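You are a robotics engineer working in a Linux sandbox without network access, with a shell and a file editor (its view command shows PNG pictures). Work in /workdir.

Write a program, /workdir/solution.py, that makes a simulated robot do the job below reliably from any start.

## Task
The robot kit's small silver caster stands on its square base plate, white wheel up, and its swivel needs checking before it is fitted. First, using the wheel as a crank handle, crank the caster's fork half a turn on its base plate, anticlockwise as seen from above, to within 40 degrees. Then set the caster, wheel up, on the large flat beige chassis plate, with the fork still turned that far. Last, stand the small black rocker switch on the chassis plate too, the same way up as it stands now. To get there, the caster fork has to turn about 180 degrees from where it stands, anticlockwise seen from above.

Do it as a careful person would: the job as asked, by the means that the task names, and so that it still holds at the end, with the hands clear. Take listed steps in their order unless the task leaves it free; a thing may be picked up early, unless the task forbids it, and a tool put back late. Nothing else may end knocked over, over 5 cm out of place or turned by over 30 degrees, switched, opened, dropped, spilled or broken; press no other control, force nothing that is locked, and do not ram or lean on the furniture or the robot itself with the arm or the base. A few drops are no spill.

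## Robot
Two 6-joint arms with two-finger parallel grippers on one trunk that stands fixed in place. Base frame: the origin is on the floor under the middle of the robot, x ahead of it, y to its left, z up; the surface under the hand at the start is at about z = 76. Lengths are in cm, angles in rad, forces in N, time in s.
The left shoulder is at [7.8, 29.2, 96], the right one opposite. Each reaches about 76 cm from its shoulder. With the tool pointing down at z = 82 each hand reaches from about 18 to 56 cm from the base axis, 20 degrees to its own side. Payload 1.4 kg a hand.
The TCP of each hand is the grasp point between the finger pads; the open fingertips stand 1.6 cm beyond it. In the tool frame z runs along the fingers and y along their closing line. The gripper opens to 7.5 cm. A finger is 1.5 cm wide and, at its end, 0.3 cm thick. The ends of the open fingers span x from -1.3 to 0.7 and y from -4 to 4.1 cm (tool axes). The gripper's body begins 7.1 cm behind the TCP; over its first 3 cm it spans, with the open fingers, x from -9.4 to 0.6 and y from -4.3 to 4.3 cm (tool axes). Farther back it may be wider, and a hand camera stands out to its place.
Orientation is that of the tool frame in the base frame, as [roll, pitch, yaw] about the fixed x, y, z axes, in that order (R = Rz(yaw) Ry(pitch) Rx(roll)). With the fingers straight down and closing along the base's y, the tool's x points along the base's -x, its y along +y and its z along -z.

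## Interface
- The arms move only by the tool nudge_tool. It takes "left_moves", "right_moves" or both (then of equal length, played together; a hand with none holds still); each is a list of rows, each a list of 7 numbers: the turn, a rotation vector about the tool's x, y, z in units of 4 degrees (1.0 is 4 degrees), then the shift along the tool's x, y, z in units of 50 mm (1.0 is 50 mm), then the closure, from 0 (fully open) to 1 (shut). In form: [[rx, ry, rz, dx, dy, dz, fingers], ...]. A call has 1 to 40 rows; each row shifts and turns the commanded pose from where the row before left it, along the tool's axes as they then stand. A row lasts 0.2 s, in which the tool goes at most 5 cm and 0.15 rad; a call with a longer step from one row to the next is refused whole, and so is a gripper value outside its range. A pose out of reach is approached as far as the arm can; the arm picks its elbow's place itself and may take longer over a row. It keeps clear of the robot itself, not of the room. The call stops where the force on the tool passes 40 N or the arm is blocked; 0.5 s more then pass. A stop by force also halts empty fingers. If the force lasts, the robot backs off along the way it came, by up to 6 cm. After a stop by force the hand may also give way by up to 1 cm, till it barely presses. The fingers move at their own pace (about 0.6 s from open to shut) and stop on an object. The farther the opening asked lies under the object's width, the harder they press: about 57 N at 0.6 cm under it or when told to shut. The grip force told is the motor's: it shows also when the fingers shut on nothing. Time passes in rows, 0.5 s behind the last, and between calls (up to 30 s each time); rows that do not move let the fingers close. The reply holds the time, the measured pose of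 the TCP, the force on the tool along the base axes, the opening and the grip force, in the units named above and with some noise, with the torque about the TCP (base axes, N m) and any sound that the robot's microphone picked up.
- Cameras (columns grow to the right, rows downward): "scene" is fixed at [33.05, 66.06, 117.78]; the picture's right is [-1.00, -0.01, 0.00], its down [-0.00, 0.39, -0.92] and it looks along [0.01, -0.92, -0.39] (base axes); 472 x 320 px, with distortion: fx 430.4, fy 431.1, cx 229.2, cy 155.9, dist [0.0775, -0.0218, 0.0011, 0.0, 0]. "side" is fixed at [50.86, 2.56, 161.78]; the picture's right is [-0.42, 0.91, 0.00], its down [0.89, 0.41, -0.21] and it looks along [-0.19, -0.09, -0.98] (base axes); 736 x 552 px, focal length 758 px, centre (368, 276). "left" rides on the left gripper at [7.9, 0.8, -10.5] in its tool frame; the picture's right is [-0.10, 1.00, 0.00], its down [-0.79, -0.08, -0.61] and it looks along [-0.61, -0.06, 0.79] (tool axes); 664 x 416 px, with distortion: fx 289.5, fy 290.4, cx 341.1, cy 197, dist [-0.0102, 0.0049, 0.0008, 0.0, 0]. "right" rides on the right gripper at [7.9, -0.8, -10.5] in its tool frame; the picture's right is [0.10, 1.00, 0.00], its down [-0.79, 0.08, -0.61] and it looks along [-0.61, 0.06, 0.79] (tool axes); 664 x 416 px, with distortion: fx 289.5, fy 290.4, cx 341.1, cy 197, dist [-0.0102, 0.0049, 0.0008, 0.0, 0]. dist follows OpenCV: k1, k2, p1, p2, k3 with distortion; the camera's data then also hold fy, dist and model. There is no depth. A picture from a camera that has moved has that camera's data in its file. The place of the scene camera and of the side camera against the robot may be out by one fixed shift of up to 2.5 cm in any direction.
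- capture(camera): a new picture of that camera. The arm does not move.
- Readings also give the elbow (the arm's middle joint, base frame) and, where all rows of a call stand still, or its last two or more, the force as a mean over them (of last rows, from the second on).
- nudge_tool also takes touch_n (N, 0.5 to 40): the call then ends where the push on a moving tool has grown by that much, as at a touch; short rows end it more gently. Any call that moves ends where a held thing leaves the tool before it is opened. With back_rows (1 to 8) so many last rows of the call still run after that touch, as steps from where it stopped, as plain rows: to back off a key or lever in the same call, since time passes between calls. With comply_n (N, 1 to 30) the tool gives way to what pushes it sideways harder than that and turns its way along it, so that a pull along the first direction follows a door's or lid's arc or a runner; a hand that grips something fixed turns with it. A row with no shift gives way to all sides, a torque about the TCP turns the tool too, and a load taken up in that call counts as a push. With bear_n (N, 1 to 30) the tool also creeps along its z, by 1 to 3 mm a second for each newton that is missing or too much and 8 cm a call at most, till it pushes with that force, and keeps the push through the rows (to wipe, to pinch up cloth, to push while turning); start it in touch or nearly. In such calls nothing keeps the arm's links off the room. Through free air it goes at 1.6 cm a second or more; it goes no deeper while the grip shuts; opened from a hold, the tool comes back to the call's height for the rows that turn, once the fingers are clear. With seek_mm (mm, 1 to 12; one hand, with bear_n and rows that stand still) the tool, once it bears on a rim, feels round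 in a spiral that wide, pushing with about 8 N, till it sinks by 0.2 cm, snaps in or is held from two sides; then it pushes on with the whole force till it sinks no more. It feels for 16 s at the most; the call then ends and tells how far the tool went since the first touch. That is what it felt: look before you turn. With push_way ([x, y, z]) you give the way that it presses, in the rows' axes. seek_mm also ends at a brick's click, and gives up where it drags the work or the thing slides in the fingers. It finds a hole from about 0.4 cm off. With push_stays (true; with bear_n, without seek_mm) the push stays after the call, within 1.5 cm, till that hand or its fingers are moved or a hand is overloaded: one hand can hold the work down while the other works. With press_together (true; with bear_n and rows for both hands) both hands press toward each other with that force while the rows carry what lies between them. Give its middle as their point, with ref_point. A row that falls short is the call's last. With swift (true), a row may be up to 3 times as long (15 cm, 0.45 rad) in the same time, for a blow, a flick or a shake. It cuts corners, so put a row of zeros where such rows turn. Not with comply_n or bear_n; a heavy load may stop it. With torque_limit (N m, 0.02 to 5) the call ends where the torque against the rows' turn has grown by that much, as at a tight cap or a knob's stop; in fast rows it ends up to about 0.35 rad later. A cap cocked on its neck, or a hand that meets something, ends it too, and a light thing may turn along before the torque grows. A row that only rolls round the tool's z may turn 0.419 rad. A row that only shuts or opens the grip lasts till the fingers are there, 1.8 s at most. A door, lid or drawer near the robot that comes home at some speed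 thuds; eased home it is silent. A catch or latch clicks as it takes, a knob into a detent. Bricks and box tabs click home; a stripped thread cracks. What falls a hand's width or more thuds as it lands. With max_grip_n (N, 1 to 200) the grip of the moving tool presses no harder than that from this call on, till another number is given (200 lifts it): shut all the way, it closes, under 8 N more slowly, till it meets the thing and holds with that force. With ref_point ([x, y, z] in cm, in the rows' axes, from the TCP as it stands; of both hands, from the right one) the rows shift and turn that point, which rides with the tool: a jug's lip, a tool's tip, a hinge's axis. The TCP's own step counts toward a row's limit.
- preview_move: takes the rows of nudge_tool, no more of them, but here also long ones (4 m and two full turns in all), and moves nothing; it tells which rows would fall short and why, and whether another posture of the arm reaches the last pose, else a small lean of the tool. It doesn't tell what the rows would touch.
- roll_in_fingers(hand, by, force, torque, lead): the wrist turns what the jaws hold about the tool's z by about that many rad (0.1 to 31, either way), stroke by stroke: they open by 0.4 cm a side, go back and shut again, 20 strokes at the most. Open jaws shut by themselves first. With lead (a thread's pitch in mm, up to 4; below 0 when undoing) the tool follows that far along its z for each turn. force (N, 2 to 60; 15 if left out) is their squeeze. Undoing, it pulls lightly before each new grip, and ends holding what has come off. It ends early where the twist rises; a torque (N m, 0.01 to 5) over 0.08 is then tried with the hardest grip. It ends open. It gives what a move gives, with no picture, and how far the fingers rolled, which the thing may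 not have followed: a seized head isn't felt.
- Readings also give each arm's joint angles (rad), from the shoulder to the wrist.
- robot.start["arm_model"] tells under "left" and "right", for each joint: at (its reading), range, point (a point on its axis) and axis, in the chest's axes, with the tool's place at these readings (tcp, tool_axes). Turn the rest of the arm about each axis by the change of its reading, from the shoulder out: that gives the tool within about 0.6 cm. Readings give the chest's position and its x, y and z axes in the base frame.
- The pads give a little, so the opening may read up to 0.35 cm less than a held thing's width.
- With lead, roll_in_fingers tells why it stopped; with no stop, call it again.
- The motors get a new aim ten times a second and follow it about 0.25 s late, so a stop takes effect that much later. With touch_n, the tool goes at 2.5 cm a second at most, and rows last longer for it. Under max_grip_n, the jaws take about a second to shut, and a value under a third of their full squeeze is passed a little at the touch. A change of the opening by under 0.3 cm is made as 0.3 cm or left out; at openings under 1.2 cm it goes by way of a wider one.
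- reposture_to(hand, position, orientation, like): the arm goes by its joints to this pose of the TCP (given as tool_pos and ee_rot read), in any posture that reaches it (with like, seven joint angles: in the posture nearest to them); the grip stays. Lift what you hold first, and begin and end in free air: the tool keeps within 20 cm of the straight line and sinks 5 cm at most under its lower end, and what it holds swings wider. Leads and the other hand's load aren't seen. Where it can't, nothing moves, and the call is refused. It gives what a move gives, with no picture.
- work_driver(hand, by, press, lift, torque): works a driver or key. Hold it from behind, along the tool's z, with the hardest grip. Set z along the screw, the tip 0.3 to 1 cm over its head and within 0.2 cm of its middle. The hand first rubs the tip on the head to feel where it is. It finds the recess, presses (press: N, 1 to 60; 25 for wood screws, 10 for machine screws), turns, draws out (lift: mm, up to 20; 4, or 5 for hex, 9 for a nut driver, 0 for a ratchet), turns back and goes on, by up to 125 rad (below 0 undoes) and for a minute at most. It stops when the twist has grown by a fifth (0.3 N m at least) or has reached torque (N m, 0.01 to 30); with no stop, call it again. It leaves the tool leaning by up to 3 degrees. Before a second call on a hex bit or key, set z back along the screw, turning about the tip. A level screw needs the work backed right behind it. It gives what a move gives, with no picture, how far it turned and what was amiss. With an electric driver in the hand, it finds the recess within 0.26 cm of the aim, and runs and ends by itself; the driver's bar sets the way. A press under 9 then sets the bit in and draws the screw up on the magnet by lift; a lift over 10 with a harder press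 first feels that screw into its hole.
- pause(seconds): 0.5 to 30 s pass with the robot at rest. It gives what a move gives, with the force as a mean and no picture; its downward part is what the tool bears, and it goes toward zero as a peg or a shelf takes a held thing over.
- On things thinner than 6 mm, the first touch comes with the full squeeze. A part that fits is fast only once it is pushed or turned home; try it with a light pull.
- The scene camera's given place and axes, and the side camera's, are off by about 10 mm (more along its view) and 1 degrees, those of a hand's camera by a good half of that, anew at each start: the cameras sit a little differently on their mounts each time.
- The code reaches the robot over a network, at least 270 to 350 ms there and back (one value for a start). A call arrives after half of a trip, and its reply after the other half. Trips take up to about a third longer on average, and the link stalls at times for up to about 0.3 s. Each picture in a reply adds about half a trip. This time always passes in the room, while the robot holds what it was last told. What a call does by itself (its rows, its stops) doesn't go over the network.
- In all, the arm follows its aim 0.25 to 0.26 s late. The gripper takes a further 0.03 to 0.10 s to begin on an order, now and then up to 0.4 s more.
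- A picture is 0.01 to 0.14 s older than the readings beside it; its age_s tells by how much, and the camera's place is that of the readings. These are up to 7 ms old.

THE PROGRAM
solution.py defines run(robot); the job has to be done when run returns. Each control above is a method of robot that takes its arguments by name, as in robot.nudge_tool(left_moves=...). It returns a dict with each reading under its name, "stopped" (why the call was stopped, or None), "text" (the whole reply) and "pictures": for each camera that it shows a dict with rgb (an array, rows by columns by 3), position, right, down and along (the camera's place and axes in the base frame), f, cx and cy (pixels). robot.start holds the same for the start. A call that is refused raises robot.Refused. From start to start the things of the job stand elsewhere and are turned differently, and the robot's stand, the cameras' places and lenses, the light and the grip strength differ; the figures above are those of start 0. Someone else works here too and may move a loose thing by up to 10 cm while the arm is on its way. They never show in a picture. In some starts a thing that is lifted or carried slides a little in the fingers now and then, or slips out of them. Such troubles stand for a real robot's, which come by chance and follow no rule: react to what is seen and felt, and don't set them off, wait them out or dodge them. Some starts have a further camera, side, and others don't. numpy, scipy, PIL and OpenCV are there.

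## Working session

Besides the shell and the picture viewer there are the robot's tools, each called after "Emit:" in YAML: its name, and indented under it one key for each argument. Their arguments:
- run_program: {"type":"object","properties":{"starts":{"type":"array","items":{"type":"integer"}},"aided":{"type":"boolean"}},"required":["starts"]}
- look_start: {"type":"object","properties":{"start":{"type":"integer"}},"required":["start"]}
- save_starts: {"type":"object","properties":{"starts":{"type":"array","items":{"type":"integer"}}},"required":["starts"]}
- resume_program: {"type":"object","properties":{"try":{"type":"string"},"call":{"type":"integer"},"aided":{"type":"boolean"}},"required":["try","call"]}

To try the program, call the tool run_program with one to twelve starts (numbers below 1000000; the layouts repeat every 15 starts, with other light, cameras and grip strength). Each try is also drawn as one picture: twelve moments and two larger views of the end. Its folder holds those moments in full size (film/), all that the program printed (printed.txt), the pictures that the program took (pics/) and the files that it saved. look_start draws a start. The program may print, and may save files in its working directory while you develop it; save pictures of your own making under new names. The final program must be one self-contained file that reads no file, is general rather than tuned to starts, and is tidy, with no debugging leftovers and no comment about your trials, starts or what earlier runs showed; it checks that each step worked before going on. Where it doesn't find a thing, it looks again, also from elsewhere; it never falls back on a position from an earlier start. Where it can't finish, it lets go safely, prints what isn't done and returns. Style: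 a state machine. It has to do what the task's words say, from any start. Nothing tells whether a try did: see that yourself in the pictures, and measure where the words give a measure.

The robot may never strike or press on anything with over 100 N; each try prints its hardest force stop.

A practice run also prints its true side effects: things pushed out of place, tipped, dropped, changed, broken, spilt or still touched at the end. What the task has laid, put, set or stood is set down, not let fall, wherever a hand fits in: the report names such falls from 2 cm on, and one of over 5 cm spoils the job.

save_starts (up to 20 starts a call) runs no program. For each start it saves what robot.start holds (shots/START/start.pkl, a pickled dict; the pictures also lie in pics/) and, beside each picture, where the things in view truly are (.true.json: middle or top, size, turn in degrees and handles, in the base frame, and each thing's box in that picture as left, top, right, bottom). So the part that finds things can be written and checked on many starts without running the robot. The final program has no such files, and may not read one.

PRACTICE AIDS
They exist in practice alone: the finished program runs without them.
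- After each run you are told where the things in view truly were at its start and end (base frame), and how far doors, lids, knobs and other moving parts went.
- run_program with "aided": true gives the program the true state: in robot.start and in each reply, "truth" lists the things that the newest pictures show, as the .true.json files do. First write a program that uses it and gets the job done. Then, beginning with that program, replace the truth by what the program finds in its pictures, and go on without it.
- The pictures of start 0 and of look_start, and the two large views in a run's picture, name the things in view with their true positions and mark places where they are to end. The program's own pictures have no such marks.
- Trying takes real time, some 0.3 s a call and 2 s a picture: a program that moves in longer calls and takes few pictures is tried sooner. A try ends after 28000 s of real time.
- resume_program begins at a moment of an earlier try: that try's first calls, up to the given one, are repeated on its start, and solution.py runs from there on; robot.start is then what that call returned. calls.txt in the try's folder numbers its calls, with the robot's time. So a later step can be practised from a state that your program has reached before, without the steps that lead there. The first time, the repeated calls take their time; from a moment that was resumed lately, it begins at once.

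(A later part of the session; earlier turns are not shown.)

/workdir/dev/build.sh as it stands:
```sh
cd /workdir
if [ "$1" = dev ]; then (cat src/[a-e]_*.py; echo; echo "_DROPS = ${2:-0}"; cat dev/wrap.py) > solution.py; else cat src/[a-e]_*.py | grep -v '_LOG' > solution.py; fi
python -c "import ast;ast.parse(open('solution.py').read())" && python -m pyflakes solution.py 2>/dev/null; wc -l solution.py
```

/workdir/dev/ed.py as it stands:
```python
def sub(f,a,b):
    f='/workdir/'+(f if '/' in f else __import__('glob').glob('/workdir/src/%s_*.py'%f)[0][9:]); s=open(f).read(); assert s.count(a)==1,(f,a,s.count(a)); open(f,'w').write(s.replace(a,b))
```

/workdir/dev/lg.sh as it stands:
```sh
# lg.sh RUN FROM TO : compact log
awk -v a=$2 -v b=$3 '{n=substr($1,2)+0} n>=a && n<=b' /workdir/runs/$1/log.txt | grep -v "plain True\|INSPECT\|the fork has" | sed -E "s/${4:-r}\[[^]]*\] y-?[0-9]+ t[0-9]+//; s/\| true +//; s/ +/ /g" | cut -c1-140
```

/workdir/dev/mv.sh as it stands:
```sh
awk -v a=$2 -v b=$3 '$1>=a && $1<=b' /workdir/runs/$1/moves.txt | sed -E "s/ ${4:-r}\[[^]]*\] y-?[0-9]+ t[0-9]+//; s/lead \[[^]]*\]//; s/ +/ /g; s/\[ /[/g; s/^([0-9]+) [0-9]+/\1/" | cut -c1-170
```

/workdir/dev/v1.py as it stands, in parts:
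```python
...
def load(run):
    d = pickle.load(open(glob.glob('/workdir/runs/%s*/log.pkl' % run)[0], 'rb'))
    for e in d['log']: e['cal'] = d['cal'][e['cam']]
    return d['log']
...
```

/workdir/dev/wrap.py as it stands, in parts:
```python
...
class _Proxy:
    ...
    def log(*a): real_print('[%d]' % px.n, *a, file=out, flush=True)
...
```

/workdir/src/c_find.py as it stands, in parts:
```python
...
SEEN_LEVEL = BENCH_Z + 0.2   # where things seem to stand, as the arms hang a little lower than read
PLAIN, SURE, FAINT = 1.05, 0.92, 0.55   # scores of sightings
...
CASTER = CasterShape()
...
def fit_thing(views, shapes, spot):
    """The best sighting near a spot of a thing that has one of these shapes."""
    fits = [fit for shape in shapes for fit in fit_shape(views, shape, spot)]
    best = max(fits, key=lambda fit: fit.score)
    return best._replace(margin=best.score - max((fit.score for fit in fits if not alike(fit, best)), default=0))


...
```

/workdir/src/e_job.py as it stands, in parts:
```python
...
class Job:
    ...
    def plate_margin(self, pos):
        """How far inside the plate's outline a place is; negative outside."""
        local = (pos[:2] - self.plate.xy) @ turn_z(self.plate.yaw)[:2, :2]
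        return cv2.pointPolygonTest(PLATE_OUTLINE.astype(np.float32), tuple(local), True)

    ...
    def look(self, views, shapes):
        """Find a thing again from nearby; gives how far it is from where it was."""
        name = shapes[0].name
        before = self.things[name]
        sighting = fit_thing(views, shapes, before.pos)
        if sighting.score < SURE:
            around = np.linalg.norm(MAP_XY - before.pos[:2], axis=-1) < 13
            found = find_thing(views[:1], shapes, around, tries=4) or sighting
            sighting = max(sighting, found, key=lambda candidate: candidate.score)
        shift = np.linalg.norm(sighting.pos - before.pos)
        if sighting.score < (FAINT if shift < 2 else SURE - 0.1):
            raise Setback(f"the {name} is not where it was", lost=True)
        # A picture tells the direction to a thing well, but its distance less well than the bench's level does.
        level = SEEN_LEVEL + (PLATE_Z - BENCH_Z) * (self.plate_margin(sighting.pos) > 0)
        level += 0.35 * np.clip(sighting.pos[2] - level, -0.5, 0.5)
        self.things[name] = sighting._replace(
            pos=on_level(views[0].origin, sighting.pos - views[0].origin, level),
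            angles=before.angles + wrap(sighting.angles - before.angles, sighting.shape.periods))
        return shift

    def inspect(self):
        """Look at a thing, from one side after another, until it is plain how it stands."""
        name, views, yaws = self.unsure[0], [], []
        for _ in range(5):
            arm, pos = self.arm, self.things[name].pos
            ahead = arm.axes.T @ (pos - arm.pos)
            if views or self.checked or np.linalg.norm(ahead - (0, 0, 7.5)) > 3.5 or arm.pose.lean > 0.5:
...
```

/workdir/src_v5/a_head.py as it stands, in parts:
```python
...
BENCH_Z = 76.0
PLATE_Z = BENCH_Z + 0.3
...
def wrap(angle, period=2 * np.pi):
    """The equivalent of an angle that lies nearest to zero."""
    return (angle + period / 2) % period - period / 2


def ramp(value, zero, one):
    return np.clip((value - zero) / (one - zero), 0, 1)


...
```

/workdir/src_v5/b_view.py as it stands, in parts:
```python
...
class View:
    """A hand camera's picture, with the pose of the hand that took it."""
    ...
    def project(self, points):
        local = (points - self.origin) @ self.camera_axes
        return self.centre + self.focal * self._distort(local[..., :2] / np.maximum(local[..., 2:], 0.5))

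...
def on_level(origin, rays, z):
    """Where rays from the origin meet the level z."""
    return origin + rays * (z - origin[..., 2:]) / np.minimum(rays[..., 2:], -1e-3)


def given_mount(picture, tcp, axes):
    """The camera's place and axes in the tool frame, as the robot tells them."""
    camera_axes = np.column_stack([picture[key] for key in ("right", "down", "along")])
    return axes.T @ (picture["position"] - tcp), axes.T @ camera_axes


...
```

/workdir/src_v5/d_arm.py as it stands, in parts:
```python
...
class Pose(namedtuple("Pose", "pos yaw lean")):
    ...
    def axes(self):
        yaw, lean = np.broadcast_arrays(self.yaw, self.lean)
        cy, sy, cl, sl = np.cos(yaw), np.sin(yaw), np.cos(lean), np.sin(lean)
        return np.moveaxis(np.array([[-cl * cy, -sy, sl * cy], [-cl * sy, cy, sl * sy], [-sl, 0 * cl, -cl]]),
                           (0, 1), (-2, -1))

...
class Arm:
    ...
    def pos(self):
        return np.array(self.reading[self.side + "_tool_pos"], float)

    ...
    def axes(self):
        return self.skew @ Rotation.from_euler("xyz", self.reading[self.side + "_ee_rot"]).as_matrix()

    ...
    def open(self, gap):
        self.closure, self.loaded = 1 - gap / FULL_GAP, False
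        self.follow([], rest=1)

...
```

```bash
cd /workdir && sh dev/mv.sh 029_start147 28 80 r | cut -c1-170
```

```text
28 l steer<grasp pos [60.07 7.97 82.24] err [-0.1 0.01 0. ] rot [0.1 0.3 0.1] F [-8.6 2.2 1.3] gap 4.11 c[66.0, 5.7, 76.1] y88 t0 f-0 
29 l steer<grasp pos [61.21 7.82 81.26] err [0.15 -0.07 0.22] rot [0.3 -0. 0.3] F [-5.3 2.3 0.4] gap 4.11 c[66.0, 5.7, 76.1] y88 t0 f-0 
30 l steer<grasp pos [61.2 7.83 81.21] err [0.14 -0.06 0.17] rot [0.3 -0. 0.3] F [-4.9 1.4 0.9] gap 4.11 c[66.0, 5.7, 76.1] y88 t0 f-0 
32 l steer<grasp pos [61.39 8.04 81.14] err [0.22 -0.06 0.1 ] rot [0.1 -0.4 0.2] F [-3.2 1.2 1.8] gap 4.11 c[66.0, 5.7, 76.1] y88 t0 f-0 
34 l steer<grasp pos [61.04 8.29 80.51] err [-0.01 0.17 -0.53] rot [0.1 0.2 -0.3] F [3.6 0.1 0.2] gap 4.11 c[66.0, 5.7, 76.1] y88 t0 f-0 
35 l steer<grasp pos [61.03 8.27 80.52] err [-0.02 0.15 -0.52] rot [0.1 0.2 -0.3] F [3.3 -1.6 -0.8] gap 4.11 c[66.0, 5.7, 76.1] y88 t0 f-0 
36 l steer<grasp pos [60.93 8.24 80.48] err [-0.12 0.12 -0.56] rot [0.2 0.4 -0.3] F [1.2 -0.4 -1.4] gap 4.11 c[66.0, 5.7, 76.1] y88 t0 f-0 
37 l steer<grasp pos [60.84 8.28 80.45] err [-0.21 0.16 -0.59] rot [0.3 0.7 -0.3] F [-0.9 1. -1.3] gap 4.11 c[66.0, 5.7, 76.1] y88 t0 f-0 
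38 l steer<grasp pos [60.89 8.19 80.74] err [-0.16 0.07 -0.3 ] rot [0.3 0.7 -0.3] F [-1.4 0.7 -1.1] gap 4.11 c[66.0, 5.7, 76.1] y88 t0 f-0 
39 l steer<grasp pos [60.94 8.14 80.83] err [-0.11 0.02 -0.21] rot [0.3 0.7 -0.3] F [-2.5 1.8 -1.6] gap 4.11 c[66.0, 5.7, 76.1] y88 t0 f-0 
41 l steer<grasp pos [61.98 7.7 81.99] err [0.48 -0.17 1.55] rot [-0.1 -0.6 0.4] F [-3.1 2. 1.2] gap 4.11 c[66.0, 5.7, 76.1] y88 t0 f-0 
42 l steer<grasp pos [61.99 7.66 80.26] err [0.03 0.04 0.42] rot [0.1 -0.3 0.4] F [-5.4 2.2 1.9] gap 4.11 c[66.0, 5.7, 76.1] y88 t0 f-0 
43 l steer<grasp pos [62.22 7.46 78.94] err [-0.19 0.09 -0.3 ] rot [0.3 0.3 0.2] F [-6. 2.5 0.8] gap 4.11 c[66.0, 5.7, 76.1] y88 t0 f-0 
44 l steer<grasp pos [63.01 6.97 78.78] err [0.14 -0.15 0.14] rot [-0.3 -0.3 0.4] F [-6.8 2.8 0.9] gap 4.11 c[66.0, 5.7, 76.1] y88 t0 f-0 
45 l steer<grasp pos [63. 6.98 78.79] err [0.13 -0.14 0.15] rot [-0.3 -0.3 0.4] F [-2.1 0.1 0.8] gap 4.11 c[66.0, 5.7, 76.1] y88 t0 f-0 
46 l steer<grasp pos [63. 6.99 78.78] err [0.13 -0.13 0.14] rot [-0.3 -0.3 0.4] F [-2.1 0.9 1.6] gap 4.11 c[66.0, 5.7, 76.1] y88 t0 f-0 
47 l steer<grasp pos [62.81 7.05 78.53] err [-0.06 -0.07 -0.11] rot [-0.2 -0. 0.4] F [1.5 -1.1 0.1] gap 4.11 c[66.0, 5.7, 76.1] y88 t0 f-0 
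48 l grip<grasp pos [62.67 7.12 78.13] err [-0.2 0. -0.51] rot [0.1 -0. 0.1] F [0.88 -0.45 0.34] gap 1.4 c[66.1, 4.8, 76.1] y77 t0 f-4 
49 l grip<grasp pos [62.67 7.12 78.13] err [-0.2 0. -0.51] rot [0.1 -0. 0.1] F [-2.32 0.87 0.29] gap 1.4 c[66.1, 4.8, 76.1] y77 t0 f-4 
50 l get_clear<run pos [62.67 7.12 78.14] err [-0.2 0. -0.5] rot [0.1 -0. 0.1] F [-2.06 0.57 0.18] gap 1.4 c[66.1, 4.8, 76.1] y77 t0 f-4 
51 l open<let_go pos [62.66 7.11 78.13] err [-0.21 -0.01 -0.51] rot [0.1 -0. 0.1] F [-0.85 0.61 0.18] gap 4.0 c[66.1, 4.8, 76.1] y77 t0 f-4 
52 l steer<let_go pos [62.02 7.43 78.15] err [-0.24 0.02 -1.29] rot [0.3 0.7 0.1] F [5.6 -2.2 -1.2] gap 4.0 c[66.1, 4.8, 76.1] y77 t0 f-4 
53 l steer<let_go pos [61.88 7.55 80.25] err [0.22 -0.15 0.01] rot [0.1 -0.1 0.2] F [5. -3.1 -1.3] gap 4.0 c[66.1, 4.8, 76.1] y77 t0 f-4 
54 l steer<let_go pos [60.88 8. 80.87] err [-0.17 0.01 -0.17] rot [0.2 0.5 0.1] F [6.9 -3.1 -1.4] gap 4.0 c[66.1, 4.8, 76.1] y77 t0 f-4 
55 l steer<let_go pos [60.25 8.3 82.32] err [0.1 -0.12 0.08] rot [0.2 0.1 0.3] F [5.9 -3.4 -1.8] gap 4.0 c[66.1, 4.8, 76.1] y77 t0 f-4 
56 l steer<let_go pos [59.24 9.01 83.41] err [0. 0.15 -0.03] rot [0.3 0.3 0.4] F [4.6 -1.9 -0.1] gap 4.0 c[66.1, 4.8, 76.1] y77 t0 f-4 
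57 l travel<inspect pos [57.6 10.23 91.35] err [0.04 -0.02 0.29] rot [-0. -0.5 0.3] F [-9.1 3.2 -1.8] gap 4.0 c[66.1, 4.8, 76.1] y77 t0 f-4 
59 l open<grasp pos [57.61 10.25 91.36] err [0.05 0. 0.3 ] rot [-0. -0.5 0.3] F [-6.98 2.03 -1.15] gap 4.0 c[66.1, 4.8, 76.1] y77 t0 f-4 
60 l travel<grasp pos [59.9 9.5 83.32] err [-0.24 0.54 -0.12] rot [0.5 0.5 0. ] F [-10.2 4.1 0.4] gap 4.0 c[66.1, 4.8, 76.1] y77 t0 f-4 
61 l steer<grasp pos [60.36 8.88 83.74] err [0.22 -0.08 0.3 ] rot [0. -0.3 -0.3] F [-5.7 2.3 0.5] gap 4.0 c[66.1, 4.8, 76.1] y77 t0 f-4 
63 l steer<grasp pos [60.93 8.44 82.2 ] err [0.03 -0.02 -0.04] rot [0. 0.3 0.1] F [-5.7 2.4 0. ] gap 4.0 c[66.1, 4.8, 76.1] y77 t0 f-4 
64 l steer<grasp pos [61.71 8.07 81.1 ] err [0.06 0.11 0.06] rot [0.1 0.3 0.6] F [-6.7 3.3 0.1] gap 4.0 c[66.1, 4.8, 76.1] y77 t0 f-4 
66 l steer<grasp pos [61.66 7.83 81.11] err [-0.03 -0.12 0.07] rot [-0. 0.3 -0.1] F [-4.5 2. 1.7] gap 4.0 c[66.1, 4.8, 76.1] y77 t0 f-4 
68 l steer<grasp pos [61.69 7.88 81.04] err [0.01 -0.15 0. ] rot [0.1 0.3 0.4] F [-3.7 1.8 0.5] gap 4.0 c[66.1, 4.8, 76.1] y77 t0 f-4 
70 l steer<grasp pos [61.96 7.75 80.4 ] err [-0.15 -0.01 -0.04] rot [0.1 0.4 0.3] F [-7.8 2.6 0. ] gap 4.0 c[66.1, 4.8, 76.1] y77 t0 f-4 
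71 l steer<grasp pos [62.77 7.46 79.97] err [0.24 -0.02 0.13] rot [-0.1 -0.1 0.3] F [-6. 1.7 1.4] gap 4.0 c[66.1, 4.8, 76.1] y77 t0 f-4 
72 l steer<grasp pos [62.83 7.31 79.12] err [-0.13 0.1 -0.12] rot [0.1 0.3 0.1] F [-5.9 2.3 0.6] gap 4.0 c[66.1, 4.8, 76.1] y77 t0 f-4 
73 l steer<grasp pos [63.61 6.97 78.9 ] err [0.22 0.03 0.26] rot [-0.2 -0.4 0.1] F [-7. 2.7 1. ] gap 4.0 c[66.1, 4.8, 76.1] y77 t0 f-4 
74 l steer<grasp pos [63.56 6.92 78.83] err [0.17 -0.02 0.19] rot [-0.2 -0.3 -0.1] F [-3.2 2. 1.7] gap 4.0 c[66.1, 4.8, 76.1] y77 t0 f-4 
75 l steer<grasp pos [63.53 6.94 78.78] err [0.14 0. 0.14] rot [-0.2 -0.3 -0.1] F [0.6 0. 0.5] gap 4.0 c[66.1, 4.8, 76.1] y77 t0 f-4 
76 l grip<grasp pos [63.55 6.93 78.79] err [0.16 -0.01 0.15] rot [-0.2 -0.4 -0. ] F [0. 0.31 1. ] gap 1.46 c[69.6, 0.8, 76.1] y16 t0 f-85 
77 l grip<grasp pos [63.54 6.93 78.78] err [0.15 -0.01 0.14] rot [-0.2 -0.4 -0. ] F [0.29 0.36 1.55] gap 1.46 c[69.6, 0.8, 76.1] y16 t0 f-85 
78 l get_clear<run pos [63.53 6.92 78.77] err [0.14 -0.02 0.13] rot [-0.1 -0.4 -0. ] F [-0.06 0.24 1.22] gap 1.46 c[69.6, 0.8, 76.1] y16 t0 f-85 
79 l open<let_go pos [63.53 6.92 78.76] err [0.14 -0.02 0.12] rot [-0.1 -0.4 -0. ] F [0.36 0.06 0.8 ] gap 4.06 c[69.6, 0.8, 76.1] y16 t0 f-85 
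80 l steer<let_go pos [62.24 7.42 77.77] err [-0.6 0.1 -1.67] rot [0.5 1.5 -0. ] F [7. -1.5 -1.7] gap 4.06 c[69.6, 0.8, 76.1] y16 t0 f-85 
```

```bash
cd /workdir && cat > dev/s9.py <<'E'
import sys,pickle,glob,re,numpy as np
sys.path.insert(0,'.'); import solution as S
def views(run):
    D=pickle.load(open(f'runs/{run}/log.pkl','rb')); return D
for run,idx,shape,name in (('029_start147',(9,11,12,15,17),S.CASTER,'caster'),('027_start119',(37,39,54,56,85,87),S.SWITCH,'rocker switch')):
    D=views(run)
    for i in idx:
        e=D['log'][i]; skew,mount=D['cal'][e['cam']]; pic,tcp,ax,gap=e['shot']
        v=S.View(pic,tcp,skew@ax,gap,mount); t=np.array(e['truth'][name]['centre'])
        s=S.fit_thing([v],[shape],t-(0.5,0,0)); ray=v.origin-s.pos
        print(run,i,s.pos.round(2),'true',t,'steep %.2f'%(ray[2]/np.linalg.norm(ray)),'%.2f'%s.score)
E
python dev/s9.py
```

```text
029_start147 9 [65.97  6.02 75.31] true [66.   5.7 76.1] steep 0.50 0.93
029_start147 11 [66.    6.03 75.35] true [66.   5.7 76.1] steep 0.44 0.92
029_start147 12 [65.96  5.73 75.38] true [66.   5.7 76.1] steep 0.43 0.92
029_start147 15 [66.05  4.88 75.38] true [66.1  4.8 76.1] steep 0.44 0.83
029_start147 17 [66.12  5.02 75.38] true [66.1  4.8 76.1] steep 0.44 0.83
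027_start119 37 [ 60.5  -16.56  75.39] true [ 60.1 -16.6  77. ] steep 0.66 1.14
027_start119 39 [ 60.54 -16.6   75.42] true [ 60.1 -16.6  77. ] steep 0.66 1.12
027_start119 54 [ 57.19 -15.52  75.47] true [ 56.8 -15.3  77. ] steep 0.66 1.10
027_start119 56 [ 57.15 -15.44  75.53] true [ 56.8 -15.3  77. ] steep 0.64 1.10
027_start119 85 [ 51.45 -11.96  75.47] true [ 51.  -11.7  77. ] steep 0.66 0.94
027_start119 87 [ 51.38 -11.95  75.48] true [ 51.  -11.7  77. ] steep 0.65 0.93
```

```bash
cd /workdir && cat > dev/s10.py <<'E'
import sys,pickle,glob,re,numpy as np,cv2
sys.path.insert(0,'.'); import solution as S
from scipy.spatial.transform import Rotation as R
ims=[]
for run,i in (('029_start147',11),('029_start147',15),('027_start119',54),('027_start119',85),('029_start135',12),('028_start97',18)):
    D=pickle.load(open(f'runs/{run}/log.pkl','rb')); e=D['log'][i]; skew,mount=D['cal'][e['cam']]; pic,tcp,ax,gap=e['shot']
    v=S.View(pic,tcp,skew@ax,gap,mount); g=S.given_mount(pic,tcp,ax)
    print(run,e['cam'],'mount',mount[0].round(2),'given',g[0].round(2),'skew',np.degrees(R.from_matrix(skew).as_rotvec()).round(1),'age',pic.get('age_s'))
    tips=np.array([v.tcp+v.axes@((S.FINGER_APEX+(0,gap/2,0))*(1,s,1)) for s in (-1,1)]); p=v.project(tips); c=p.mean(0).astype(int)
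    im=cv2.resize(v.rgb[c[1]-80:c[1]+40,c[0]-70:c[0]+70],None,fx=3,fy=3,interpolation=cv2.INTER_CUBIC)
    for q in p: cv2.drawMarker(im,tuple(((q-c+(70,80)+0.5)*3).astype(int).tolist()),(0,255,0),cv2.MARKER_CROSS,8)
    ims.append(im)
cv2.imwrite('dev/o.png',np.vstack([np.hstack(ims[:3]),np.hstack(ims[3:])])[...,::-1])
E
python dev/s10.py
```

```text
029_start147 left mount [ 7.45  1.08 -9.7 ] given [  7.76   0.7  -10.52] skew [ 0.1 -1.7 -0.5] age 0.043
029_start147 left mount [ 7.45  1.08 -9.7 ] given [  7.78   0.73 -10.49] skew [ 0.1 -1.7 -0.5] age 0.025
027_start119 right mount [  7.21  -1.3  -10.  ] given [  7.91  -0.69 -10.44] skew [ 1.8 -1.4  1.4] age 0.035
027_start119 right mount [  7.21  -1.3  -10.  ] given [  7.88  -0.67 -10.36] skew [ 1.8 -1.4  1.4] age 0.027
029_start135 left mount [ 7.63  1.06 -9.42] given [  7.99   0.68 -10.57] skew [ 0.  -0.5  0.4] age 0.103
028_start97 right mount [ 7.59 -0.71 -9.38] given [  8.03  -0.75 -10.47] skew [-2.2 -0.   2.1] age 0.028
```

View /workdir/dev/o.png

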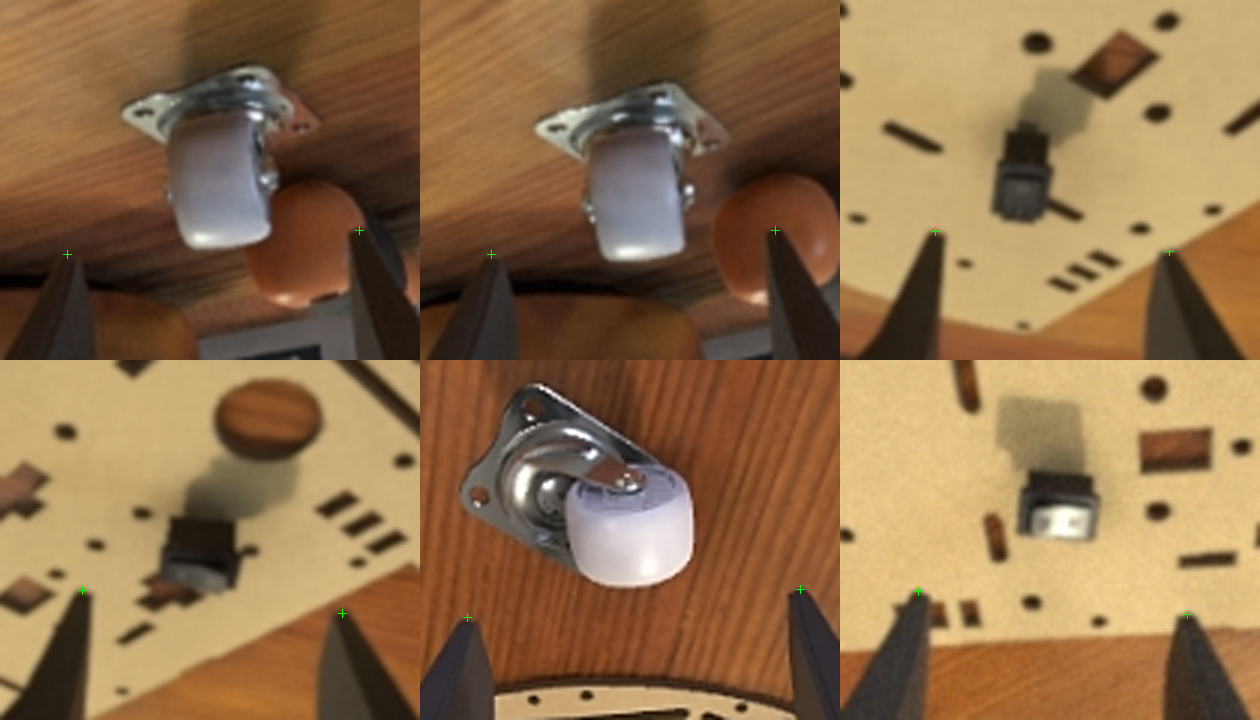

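```bash
cd /workdir && python - <<'E'
exec(open('dev/ed.py').read())
sub('e','''        # A picture tells the direction to a thing well, but its distance less well than the bench's level does.
        level = SEEN_LEVEL + (PLATE_Z - BENCH_Z) * (self.plate_margin(sighting.pos) > 0)
        level += 0.35 * np.clip(sighting.pos[2] - level, -0.5, 0.5)
        self.things[name] = sighting._replace(
            pos=on_level(views[0].origin, sighting.pos - views[0].origin, level),
            angles=before.angles + wrap(sighting.angles - before.angles, sighting.shape.periods))
        return shift
''','''        self.things[name] = sighting._replace(
            pos=sighting.pos if sighting.shape is CASTER else self.levelled(sighting.pos, views[0].origin),
            angles=before.angles + wrap(sighting.angles - before.angles, sighting.shape.periods))
        return np.linalg.norm(self.things[name].pos - before.pos)

    def levelled(self, pos, origin):
        """A small thing's size tells its distance poorly; seen from above, the level it stands on tells it better."""
        level, ray = SEEN_LEVEL + (PLATE_Z - BENCH_Z) * (self.plate_margin(pos) > 0), pos - origin
        trust = 0.8 * ramp(-ray[2] / np.linalg.norm(ray), 0.25, 0.65)
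        return on_level(origin, ray, pos[2] + trust * (level - pos[2]))
''')
sub('e','''        shift = np.linalg.norm(sighting.pos - before.pos)
        if sighting.score < (FAINT if shift < 2 else SURE - 0.1):
''','''        if sighting.score < (FAINT if np.linalg.norm(sighting.pos - before.pos) < 2 else SURE - 0.1):
''')
E
grep -n "def look" -A26 src/e_job.py; sh dev/lg.sh 029_start149 0 60 r | cut -c1-180 | head -14;  sh dev/lg.sh 029_start149 120 260 r | cut -c1-150 | grep -v "z8[01]"
```

```text
344:    def look(self, views, shapes):
345-        """Find a thing again from nearby; gives how far it is from where it was."""
346-        name = shapes[0].name
347-        before = self.things[name]
348-        sighting = fit_thing(views, shapes, before.pos)
349-        if sighting.score < SURE:
350-            around = np.linalg.norm(MAP_XY - before.pos[:2], axis=-1) < 13
351-            found = find_thing(views[:1], shapes, around, tries=4) or sighting
352-            sighting = max(sighting, found, key=lambda candidate: candidate.score)
353-        if sighting.score < (FAINT if np.linalg.norm(sighting.pos - before.pos) < 2 else SURE - 0.1):
354-            raise Setback(f"the {name} is not where it was", lost=True)
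355-        self.things[name] = sighting._replace(
356-            pos=sighting.pos if sighting.shape is CASTER else self.levelled(sighting.pos, views[0].origin),
357-            angles=before.angles + wrap(sighting.angles - before.angles, sighting.shape.periods))
358-        return np.linalg.norm(self.things[name].pos - before.pos)
359-
360-    def levelled(self, pos, origin):
361-        """A small thing's size tells its distance poorly; seen from above, the level it stands on tells it better."""
362-        level, ray = SEEN_LEVEL + (PLATE_Z - BENCH_Z) * (self.plate_margin(pos) > 0), pos - origin
363-        trust = 0.8 * ramp(-ray[2] / np.linalg.norm(ray), 0.25, 0.65)
364-        return on_level(origin, ray, pos[2] + trust * (level - pos[2]))
365-
366-    def inspect(self):
367-        """Look at a thing, from one side after another, until it is plain how it stands."""
368-        name, views, yaws = self.unsure[0], [], []
369-        for _ in range(5):
370-            arm, pos = self.arm, self.things[name].pos
[0] SURVEY
[20] plate 7 (array([ 53.25, -14.75]), 334) [0.74 1. ] ([53.7, -14.2], -24.0)
[20] survey caster [50.55 17.74 76.67] [260. 8.] sc 1.09 mg 0.09 switch [51.64 3.8 75.38] [8.] sc 1.31 mg 0.64 (array([ 53.25, -14.75]), 334
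[23] look 8 l z85.6 caster [50.62 17.76 76.26] [260. 7.] sc 1.21 mg 0.10 c[50.5, 17.9, 76.1] y-171 t0 f-0
[23] CRANK
[23] grasp left caster turn 90 askew 0 lean 5 width 2.4
[27] look 9 l z84.2 caster [50.5 17.64 76.23] [261. 8.] sc 1.19 mg 0.13 c[50.5, 17.9, 76.1] y-171 t0 f-0
[30] look 10 l z81.8 caster [50.5 17.64 76.23] [261. 8.] sc 1.19 mg 0.13 c[53.8, 13.3, 76.1] y152 t0 f-4
[30] setback: the caster is not where it was
[32] SURVEY
[51] plate 18 (array([ 53.25, -14.5 ]), 335) [0.73 1. ] ([53.7, -14.2], -24.0)
[51] survey caster [53.82 13.33 76.46] [220. 151.] sc 1.14 mg 0.15 switch [51.7 3.85 76.04] [6.] sc 1.34 mg 0.65 (array([ 53.25, -14.5 ]), 3
[55] look 19 l z85.5 caster [53.98 13.21 76.26] [220. 150.] sc 1.18 mg 1.18 c[53.8, 13.3, 76.1] y152 t0 f-4
[55] CRANK
[120] gripped [55.16 11.66 79.14] 1.83 c[53.8, 13.3, 76.2] y150 t2 f90
[139] lowered [49.38 14.99 79.05] expected 78.95 c[48.0, 16.5, 76.2] y153 t1 f88
[145] look 28 l z83.8 caster [48.44 16.4 76.27] [-49. -28.] sc 1.19 mg 0.14 c[48.0, 16.5, 76.1] y153 t0 f88
[145] CRANK
[145] grasp left caster turn 90 askew 0 lean 0 width 2.4
[149] look 29 l z83.7 caster [48.13 16.38 76.14] [-46. -28.] sc 1.20 mg 0.18 c[48.0, 16.5, 76.1] y153 t0 f88
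[158] gripped [48.74 15.35 79.01] 2.42 c[47.8, 16.7, 76.2] y152 t1 f87
[173] look 31 l z84.1 caster [47.84 16.44 76.19] [ 1. -27.] sc 1.17 mg 0.12 c[47.7, 16.6, 76.1] y154 t0 f133
[173] CRANK
[173] grasp left caster turn -90 askew 0 lean 5 width 2.4
[177] look 32 l z83.8 caster [48.03 16.3 76.15] [ -4. -27.] sc 1.16 mg 0.10 c[47.7, 16.6, 76.1] y154 t0 f133
[190] gripped [49.5 16.18 79.41] 2.41 c[47.9, 16.6, 76.1] y153 t0 f130
[205] look 34 l z84.8 caster [49.27 15.86 76.13] [39. 13.] sc 1.12 mg 0.13 c[49.0, 15.8, 76.1] y-166 t0 f135
[205] CRANK
[205] grasp left caster turn -90 askew 0 lean 5 width 2.4
[208] look 35 l z84.3 caster [49.27 15.88 76.14] [38. 13.] sc 1.14 mg 0.13 c[49.0, 15.8, 76.1] y-166 t0 f135
[219] gripped [50.37 16.63 79.04] 2.42 c[49.2, 16.0, 76.1] y-168 t0 f132
[233] look 37 l z83.9 caster [49.15 15.68 76.15] [80. 11.] sc 1.14 mg 0.11 c[49.1, 15.9, 76.1] y-167 t0 f176
[233] CARRY_CASTER
[233] grasp left caster turn 180 askew 0 lean 30 width 1.9
[237] look 38 l z83.5 caster [49.41 15.86 76.2 ] [82. 11.] sc 1.07 mg 0.21 c[49.1, 15.9, 76.1] y-167 t0 f176
[248] gripped [49.4 17.62 78.68] 1.87 c[49.0, 15.8, 76.2] y-167 t1 f179
```

```bash
cd /workdir && sh dev/build.sh dev 0
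```

```text
1380 solution.py
```

Emit:
run_program:
  starts: [147,162,177,192,207,153]
  aided: true

```text
start 147: the program ran to its end; ended at 529 s after 285 calls; force stops 0; side effects: none; picture: runs/030_start147/film.png
truly, at the start (base frame, cm): caster fork middle [65.9, 5.7, 76.7], turned to -0.0 degrees (shut 0.0, open 360.0); caster middle [66.0, 5.7, 76.1], turned 88.0 degrees; chassis plate middle [57.4, -8.5, 76.1], turned -86.0 degrees; rocker switch middle [44.0, -3.2, 76.7], turned -89.0 degrees; rocker middle [44.0, -3.2, 77.5], turned to 11.0 degrees (shut 11.0, open -11.0)
truly, at the end (base frame, cm): caster fork middle [58.0, -5.6, 77.0], turned to 161.0 degrees (shut 0.0, open 360.0); caster middle [57.8, -5.7, 76.4], turned 148.0 degrees; chassis plate middle [57.4, -8.5, 76.1], turned -86.0 degrees; rocker switch middle [58.3, -14.2, 77.0], turned -89.0 degrees; pliers middle [56.8, -51.8, 76.8], turned -20.0 degrees; sponge middle [51.0, -66.0, 77.6]; rocker middle [58.3, -14.2, 77.8], turned to 11.0 degrees (shut 11.0, open -11.0)
truly, parts that move: caster fork turns from 0 (shut) to 360 (open) degrees: -0 at the start, -16.1 to 177.3 on the way, 161 at the end; rocker turns from 11 (shut) to -11 (open) degrees: 11 at the start, 11 to 11 on the way, 11 at the end; caster wheel turns from 0 (shut) to 360 (open) degrees: 0 at the start, 0 to 391.9 on the way, 53.5 at the end; test key slides from 0 (shut) to 3 (open) mm: -0 at the start, -0 to -0 on the way, -0 at the end; ribbon end turns from 0 (shut) to 75 (open) degrees: -0 at the start, -0 to -0 on the way, -0 at the end; ribbon end turns from 0 (shut) to 75 (open) degrees: -0 at the start, -0 to -0 on the way, -0 at the end; ribbon span turns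 from 0 (shut) to 75 (open) degrees: -0.8 at the start, -0.8 to -0.8 on the way, -0.8 at the end; sprung contact slides from 0 (shut) to 3 (open) mm: 0 at the start, 0 to 0 on the way, 0 at the end
SURVEY MAKE_ROOM (l40) SB: the caster has been moved; MAKE_ROOM (l40) CRANK -12 (r0) CRANK 49 (r0) CRANK 101 (r5) CRANK 140 (r0) CASTER (r25) SWITCH (r20) CHECK Done: the fork is turned by 165 degrees; both parts stand on the plate. cpu 52

start 162: the program ran to its end; ended at 706 s after 374 calls; force stops 0; side effects: none; picture: runs/030_start162/film.png
truly, at the start (base frame, cm): caster fork middle [65.9, 5.7, 76.7], turned to -0.0 degrees (shut 0.0, open 360.0); caster middle [66.0, 5.7, 76.1], turned 88.0 degrees; chassis plate middle [57.4, -8.5, 76.1], turned -86.0 degrees; rocker switch middle [44.0, -3.2, 76.7], turned -89.0 degrees; rocker middle [44.0, -3.2, 77.5], turned to 11.0 degrees (shut 11.0, open -11.0); caster wheel middle [64.6, 6.2, 78.0], turned to 0.0 degrees (shut 0.0, open 360.0); sprung contact middle [75.0, 16.2, 78.9], slid to 0.0 (shut 0.0, open 0.3); test key middle [75.6, 10.6, 78.3], slid to -0.0 (shut 0.0, open 0.3); wire offcut middle [73.8, -8.2, 77.5], turned -104.0 degrees; wire offcut middle [75.0, -8.5, 77.5], turned -92.0 degrees; steel parts dish middle [75.0, -8.5, 78.1], turned -90.0 degrees; battery clip middle [74.0, 31.2, 76.3], turned -95.0 degrees; pliers middle [56.8, -51.8, 76.8], turned -20.0 degrees; cell tester middle [77.5, 13.2, 77.6], turned -90.0 degrees
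truly, at the end (base frame, cm): caster fork middle [57.7, -5.9, 77.0], turned to 174.1 degrees (shut 0.0, open 360.0); caster middle [57.6, -6.0, 76.4], turned 139.0 degrees; chassis plate middle [57.4, -8.5, 76.1], turned -86.0 degrees; rocker switch middle [57.8, -14.0, 77.0], turned -91.0 degrees; pliers middle [56.8, -51.8, 76.8], turned -20.0 degrees; sponge middle [51.0, -66.0, 77.6]; rocker middle [57.8, -14.0, 77.8], turned to 11.0 degrees (shut 11.0, open -11.0)
truly, parts that move: caster fork turns from 0 (shut) to 360 (open) degrees: -0 at the start, -0.7 to 180.7 on the way, 174.1 at the end; rocker turns from 11 (shut) to -11 (open) degrees: 11 at the start, 11 to 11 on the way, 11 at the end; caster wheel turns from 0 (shut) to 360 (open) degrees: 0 at the start, 0 to 645.6 on the way, 230.1 at the end; sprung contact slides from 0 (shut) to 3 (open) mm: 0 at the start, 0 to 0 on the way, 0 at the end; test key slides from 0 (shut) to 3 (open) mm: -0 at the start, -0 to -0 on the way, -0 at the end; ribbon end turns from 0 (shut) to 75 (open) degrees: -0 at the start, -0 to -0 on the way, -0 at the end; ribbon end turns from 0 (shut) to 75 (open) degrees: -0 at the start, -0 to -0 on the way, -0 at the end; ribbon end turns from 0 (shut) to 75 (open) degrees: -0 at the start, -0 to -0 on the way, -0 at the end
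SURVEY MAKE_ROOM (l40) SB: the caster has been moved; MAKE_ROOM (l40) SB: the caster has been moved; MAKE_ROOM (l40) CRANK 3 (r0) CRANK 58 (r0) CRANK 139 (r0) CASTER (r25) MAKE_ROOM (r30) CRANK 149 (r0) CASTER (r25) SWITCH (r20) CHECK ? Done: the fork is turned by 175 degrees; both parts stand on the plate. cpu 84

start 177: the program ran to its end; ended at 450 s after 248 calls; force stops 0; side effects: none; picture: runs/030_start177/film.png
truly, at the start (base frame, cm): caster fork middle [65.9, 5.7, 76.7], turned to -0.0 degrees (shut 0.0, open 360.0); caster middle [66.0, 5.7, 76.1], turned 88.0 degrees; chassis plate middle [57.4, -8.5, 76.1], turned -86.0 degrees; rocker switch middle [44.0, -3.2, 76.7], turned -89.0 degrees; rocker middle [44.0, -3.2, 77.5], turned to 11.0 degrees (shut 11.0, open -11.0); caster wheel middle [64.6, 6.2, 78.0], turned to 0.0 degrees (shut 0.0, open 360.0)
truly, at the end (base frame, cm): caster fork middle [57.6, -6.1, 77.0], turned to 168.1 degrees (shut 0.0, open 360.0); caster middle [57.8, -6.1, 76.4], turned -28.0 degrees; chassis plate middle [57.4, -8.5, 76.1], turned -86.0 degrees; rocker switch middle [57.9, -14.2, 77.0], turned -90.0 degrees; pliers middle [56.8, -51.8, 76.8], turned -20.0 degrees; sponge middle [51.0, -66.0, 77.6]; rocker middle [57.9, -14.2, 77.8], turned to 11.0 degrees (shut 11.0, open -11.0); caster wheel middle [56.5, -6.9, 78.4], turned to 226.5 degrees (shut 0.0, open 360.0)
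truly, parts that move: caster fork turns from 0 (shut) to 360 (open) degrees: -0 at the start, -0.3 to 179.7 on the way, 168.1 at the end; rocker turns from 11 (shut) to -11 (open) degrees: 11 at the start, 11 to 11 on the way, 11 at the end; caster wheel turns from 0 (shut) to 360 (open) degrees: 0 at the start, 0 to 376.2 on the way, 226.5 at the end; sprung contact slides from 0 (shut) to 3 (open) mm: 0 at the start, 0 to 0 on the way, 0 at the end; test key slides from 0 (shut) to 3 (open) mm: -0 at the start, -0 to -0 on the way, -0 at the end; ribbon end turns from 0 (shut) to 75 (open) degrees: -0 at the start, -0 to -0 on the way, -0 at the end; ribbon end turns from 0 (shut) to 75 (open) degrees: -0 at the start, -0 to -0 on the way, -0 at the end; ribbon end turns from 0 (shut) to 75 (open) degrees: -0 at the start, -0 to -0 on the way, -0 at the end
SURVEY MAKE_ROOM (l40) CRANK 20 (r5) CRANK 73 (r0) CRANK 133 (r5) CASTER (r20) SWITCH (r20) CHECK Done: the fork is turned by 172 degrees; both parts stand on the plate. cpu 39

start 192: the program ran to its end; ended at 602 s after 307 calls; force stops 0; side effects: none; picture: runs/030_start192/film.png
truly, at the start (base frame, cm): caster fork middle [65.9, 5.7, 76.7], turned to -0.0 degrees (shut 0.0, open 360.0); caster middle [66.0, 5.7, 76.1], turned 88.0 degrees; chassis plate middle [57.4, -8.5, 76.1], turned -86.0 degrees; rocker switch middle [44.0, -3.2, 76.7], turned -89.0 degrees; rocker middle [44.0, -3.2, 77.5], turned to 11.0 degrees (shut 11.0, open -11.0); caster wheel middle [64.6, 6.2, 78.0], turned to 0.0 degrees (shut 0.0, open 360.0)
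truly, at the end (base frame, cm): caster fork middle [57.7, -5.8, 77.0], turned to 166.0 degrees (shut 0.0, open 360.0); caster middle [57.5, -5.8, 76.4], turned 140.0 degrees; chassis plate middle [57.4, -8.5, 76.1], turned -86.0 degrees; rocker switch middle [58.5, -13.8, 77.0], turned -90.0 degrees; pliers middle [56.8, -51.8, 76.8], turned -20.0 degrees; sponge middle [51.0, -66.0, 77.6]; rocker middle [58.5, -13.8, 77.8], turned to 11.0 degrees (shut 11.0, open -11.0)
truly, parts that move: caster fork turns from 0 (shut) to 360 (open) degrees: -0 at the start, -49.5 to 180 on the way, 166 at the end; rocker turns from 11 (shut) to -11 (open) degrees: 11 at the start, 11 to 11 on the way, 11 at the end; caster wheel turns from 0 (shut) to 360 (open) degrees: 0 at the start, 0 to 421.5 on the way, 277 at the end; sprung contact slides from 0 (shut) to 3 (open) mm: 0 at the start, 0 to 0 on the way, 0 at the end; test key slides from 0 (shut) to 3 (open) mm: -0 at the start, -0 to -0 on the way, -0 at the end; ribbon end turns from 0 (shut) to 75 (open) degrees: -0 at the start, -0 to -0 on the way, -0 at the end; ribbon end turns from 0 (shut) to 75 (open) degrees: -0 at the start, -0 to -0 on the way, -0 at the end; speed dial turns from -120 (shut) to 120 (open) degrees: -120 at the start, -120 to -120 on the way, -120 at the end
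SURVEY MAKE_ROOM (l40) SB: the caster has been moved; MAKE_ROOM (l40) CRANK -38 (r0) SB: the caster is not where it was; SURVEY CRANK -53 (r0) CRANK 1 (r0) CRANK 61 (r0) CRANK 126 (r0) CASTER (r25) SWITCH (r20) CHECK Done: the fork is turned by 166 degrees; both parts stand on the plate. cpu 74

start 207: the program ran to its end; ended at 527 s after 273 calls; force stops 0; side effects: none; picture: runs/030_start207/film.png
truly, at the start (base frame, cm): caster fork middle [65.9, 5.7, 76.7], turned to -0.0 degrees (shut 0.0, open 360.0); caster middle [66.0, 5.7, 76.1], turned 88.0 degrees; chassis plate middle [57.4, -8.5, 76.1], turned -86.0 degrees; rocker switch middle [44.0, -3.2, 76.7], turned -89.0 degrees; rocker middle [44.0, -3.2, 77.5], turned to 11.0 degrees (shut 11.0, open -11.0); caster wheel middle [64.6, 6.2, 78.0], turned to 0.0 degrees (shut 0.0, open 360.0)
truly, at the end (base frame, cm): caster fork middle [58.1, -6.3, 77.0], turned to 171.9 degrees (shut 0.0, open 360.0); caster middle [57.9, -6.3, 76.4], turned 135.0 degrees; chassis plate middle [57.4, -8.5, 76.1], turned -86.0 degrees; rocker switch middle [58.1, -14.0, 77.0], turned -91.0 degrees; pliers middle [56.8, -51.8, 76.8], turned -20.0 degrees; sponge middle [51.0, -66.0, 77.6]; rocker middle [58.1, -14.0, 77.8], turned to 11.0 degrees (shut 11.0, open -11.0)
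truly, parts that move: caster fork turns from 0 (shut) to 360 (open) degrees: -0 at the start, -3.5 to 183 on the way, 171.9 at the end; rocker turns from 11 (shut) to -11 (open) degrees: 11 at the start, 11 to 11 on the way, 11 at the end; caster wheel turns from 0 (shut) to 360 (open) degrees: 0 at the start, -0.3 to 336.5 on the way, 86.7 at the end; sprung contact slides from 0 (shut) to 3 (open) mm: 0 at the start, 0 to 0 on the way, 0 at the end; test key slides from 0 (shut) to 3 (open) mm: -0 at the start, -0 to -0 on the way, -0 at the end; ribbon end turns from 0 (shut) to 75 (open) degrees: -0 at the start, -0 to -0 on the way, -0 at the end; ribbon end turns from 0 (shut) to 75 (open) degrees: -0 at the start, -0 to -0 on the way, -0 at the end; ribbon end turns from 0 (shut) to 75 (open) degrees: -0 at the start, -0 to -0 on the way, -0 at the end
SURVEY SB: the caster is not in sight; SURVEY MAKE_ROOM (l40) CRANK 7 (r0) CRANK 61 (r0) CRANK 127 (r5) CASTER (r25) SWITCH (r20) CHECK Done: the fork is turned by 174 degrees; both parts stand on the plate. cpu 52

start 153: the program ran to its end; ended at 451 s after 260 calls; force stops 0; side effects: none; picture: runs/030_start153/film.png
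truly, at the start (base frame, cm): caster fork middle [50.5, -9.0, 76.7], turned to -0.0 degrees (shut 0.0, open 360.0); caster middle [50.4, -8.9, 76.1], turned -125.0 degrees; chassis plate middle [47.0, -19.6, 76.1], turned -1.0 degrees; rocker switch middle [52.6, -3.2, 76.7], turned 15.0 degrees; caster wheel middle [51.3, -10.1, 78.0], turned to 0.0 degrees (shut 0.0, open 360.0); rocker middle [52.6, -3.2, 77.5], turned to 11.0 degrees (shut 11.0, open -11.0); wire offcut middle [68.8, -13.2, 77.5], turned -104.0 degrees; wire offcut middle [70.0, -13.5, 77.5], turned -92.0 degrees; steel parts dish middle [70.0, -13.5, 78.1], turned -90.0 degrees; pliers middle [51.8, -56.8, 76.8], turned -20.0 degrees; wire offcut middle [71.2, -13.8, 77.5], turned -80.0 degrees
truly, at the end (base frame, cm): caster fork middle [45.0, -19.7, 77.0], turned to 178.1 degrees (shut 0.0, open 360.0); caster middle [45.0, -19.8, 76.4], turned -161.0 degrees; chassis plate middle [47.0, -19.6, 76.1], turned -1.0 degrees; rocker switch middle [53.1, -19.8, 77.0], turned 16.0 degrees; caster wheel middle [45.0, -18.3, 78.3], turned to -271.2 degrees (shut 0.0, open 360.0); pliers middle [51.8, -56.8, 76.8], turned -20.0 degrees; rocker middle [53.2, -19.8, 77.8], turned to 11.0 degrees (shut 11.0, open -11.0); sponge middle [46.0, -71.0, 77.6]; battery lead middle [68.6, 29.8, 76.2]; AA battery middle [70.3, 41.2, 76.7], turned 0.0 degrees; AA battery middle [70.3, 42.6, 76.7], turned 0.0 degrees; AA battery middle [70.3, 44.1, 76.7], turned 0.0 degrees; 9 volt battery middle [70.7, 37.3, 76.8], turned -90.0 degrees; AA battery middle [70.3, 45.5, 76.7], turned 0.0 degrees; red lead middle [69.7, 50.8, 77.1]; solder reel middle [72.2, -42.6, 77.3], turned -90.0 degrees
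truly, parts that move: caster fork turns from 0 (shut) to 360 (open) degrees: -0 at the start, -0 to 178.6 on the way, 178.1 at the end; caster wheel turns from 0 (shut) to 360 (open) degrees: 0 at the start, -272 to 151.9 on the way, -271.2 at the end; rocker turns from 11 (shut) to -11 (open) degrees: 11 at the start, 11 to 11 on the way, 11 at the end; test key slides from 0 (shut) to 3 (open) mm: -0 at the start, -0 to -0 on the way, -0 at the end; ribbon end turns from 0 (shut) to 75 (open) degrees: -0 at the start, -0 to -0 on the way, -0 at the end; ribbon end turns from 0 (shut) to 75 (open) degrees: -0 at the start, -0 to -0 on the way, -0 at the end; sprung contact slides from 0 (shut) to 3 (open) mm: 0 at the start, 0 to 0 on the way, 0 at the end; ribbon span turns from 0 (shut) to 75 (open) degrees: -0.8 at the start, -0.8 to -0.8 on the way, -0.8 at the end
SURVEY CRANK 0 (r10) MAKE_ROOM (r20) CRANK 68 (r0) CRANK 110 (r5) CRANK 140 (r5) CASTER (r0) SWITCH (r20) CHECK Done: the fork is turned by 179 degrees; both parts stand on the plate. cpu 30
```

```bash
cd /workdir; for r in 147 162 192; do echo $r; grep -B3 "has been moved\|not where" runs/030_start$r/log.txt | sed 's/ r\[.*y-*[0-9]* t[0-9]*//' | cut -c1-150; done; grep -A1 -B1 "survey" runs/030_start207/log.txt | cut -c1-330
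```

```text
147
[23] MAKE_ROOM
[23]    grasp left caster turn 180 askew 0 lean 40 width 1.9
[27]    look 9 l z83.2 caster [71.95 16.06 76.24] [ -3. 100.] sc 0.94 mg 0.04 | true  c[66.0, 5.7, 76.1] y88 t0 f-0
[27]   setback: the caster has been moved
162
[23] MAKE_ROOM
[23]    grasp left caster turn 180 askew 0 lean 40 width 1.9
[27]    look 9 l z83.3 caster [71.79 16.15 76.4 ] [ -3. 102.] sc 0.89 mg 0.11 | true  c[66.0, 5.7, 76.1] y88 t0 f-0
[27]   setback: the caster has been moved
--
[29] MAKE_ROOM
[29]    grasp left caster turn 180 askew 0 lean 40 width 1.9
[33]    look 11 l z83.7 caster [71.68 16.09 76.55] [-2. 99.] sc 0.92 mg 0.05 | true  c[66.0, 5.7, 76.1] y88 t0 f-0
[33]   setback: the caster has been moved
192
[22]    grasp left caster turn 180 askew 0 lean 40 width 1.9
[27]    look 9 l z84.1 caster [66.11  5.98 75.3 ] [160.  90.] sc 0.90 mg 0.10 | true  c[66.0, 5.7, 76.1] y88 t0 f-0
[30]    look 10 l z82.6 caster [71.99 16.21 76.31] [-4. 99.] sc 0.93 mg 0.05 | true  c[66.0, 5.7, 76.1] y88 t0 f-0
[30]   setback: the caster has been moved
--
[85]   the fork has turned -38 degrees
[85]    grasp right caster turn -90 askew 0 lean 0 width 2.4
[89]    look 15 r z83.5 caster [ 46.33 -13.2   75.91] [-200. -236.] sc 1.15 mg 0.18 | true  c[46.0, -19.2, 76.1] y71 t0 f-49
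[89]   setback: the caster is not where it was
[20]    plate 7 (array([57., -8.]), 276) [0.79 1.  ] | true ([57.4, -8.5], -86.0)
[20]    survey   (array([57., -8.]), 276) [[0.69, 0.84, 0.88, 0.39, 0.19, 0.55, 0.33, 0.48, 0.7, 0.26, 0.14, 0.2, 0.36, 0.16]] skew [-1.1 -1.9 -0. ] [-2.1 -0.6  3.6]
[20]   setback: the caster is not in sight
--
[40]    plate 15 (array([57.  , -8.25]), 273) [0.78 1.  ] | true ([57.4, -8.5], -86.0)
[40]    survey caster [65.03  6.14 76.12] [161.  89.] sc 1.05 mg 0.05 switch [43.52 -2.64 76.21] [93.] sc 1.23 mg 0.67 (array([57.  , -8.25]), 273) [[0.82, 1.05], [1.23]] skew [-1.1 -1.9 -0. ] [-2.1 -0.6  3.6]
[40] INSPECT
```

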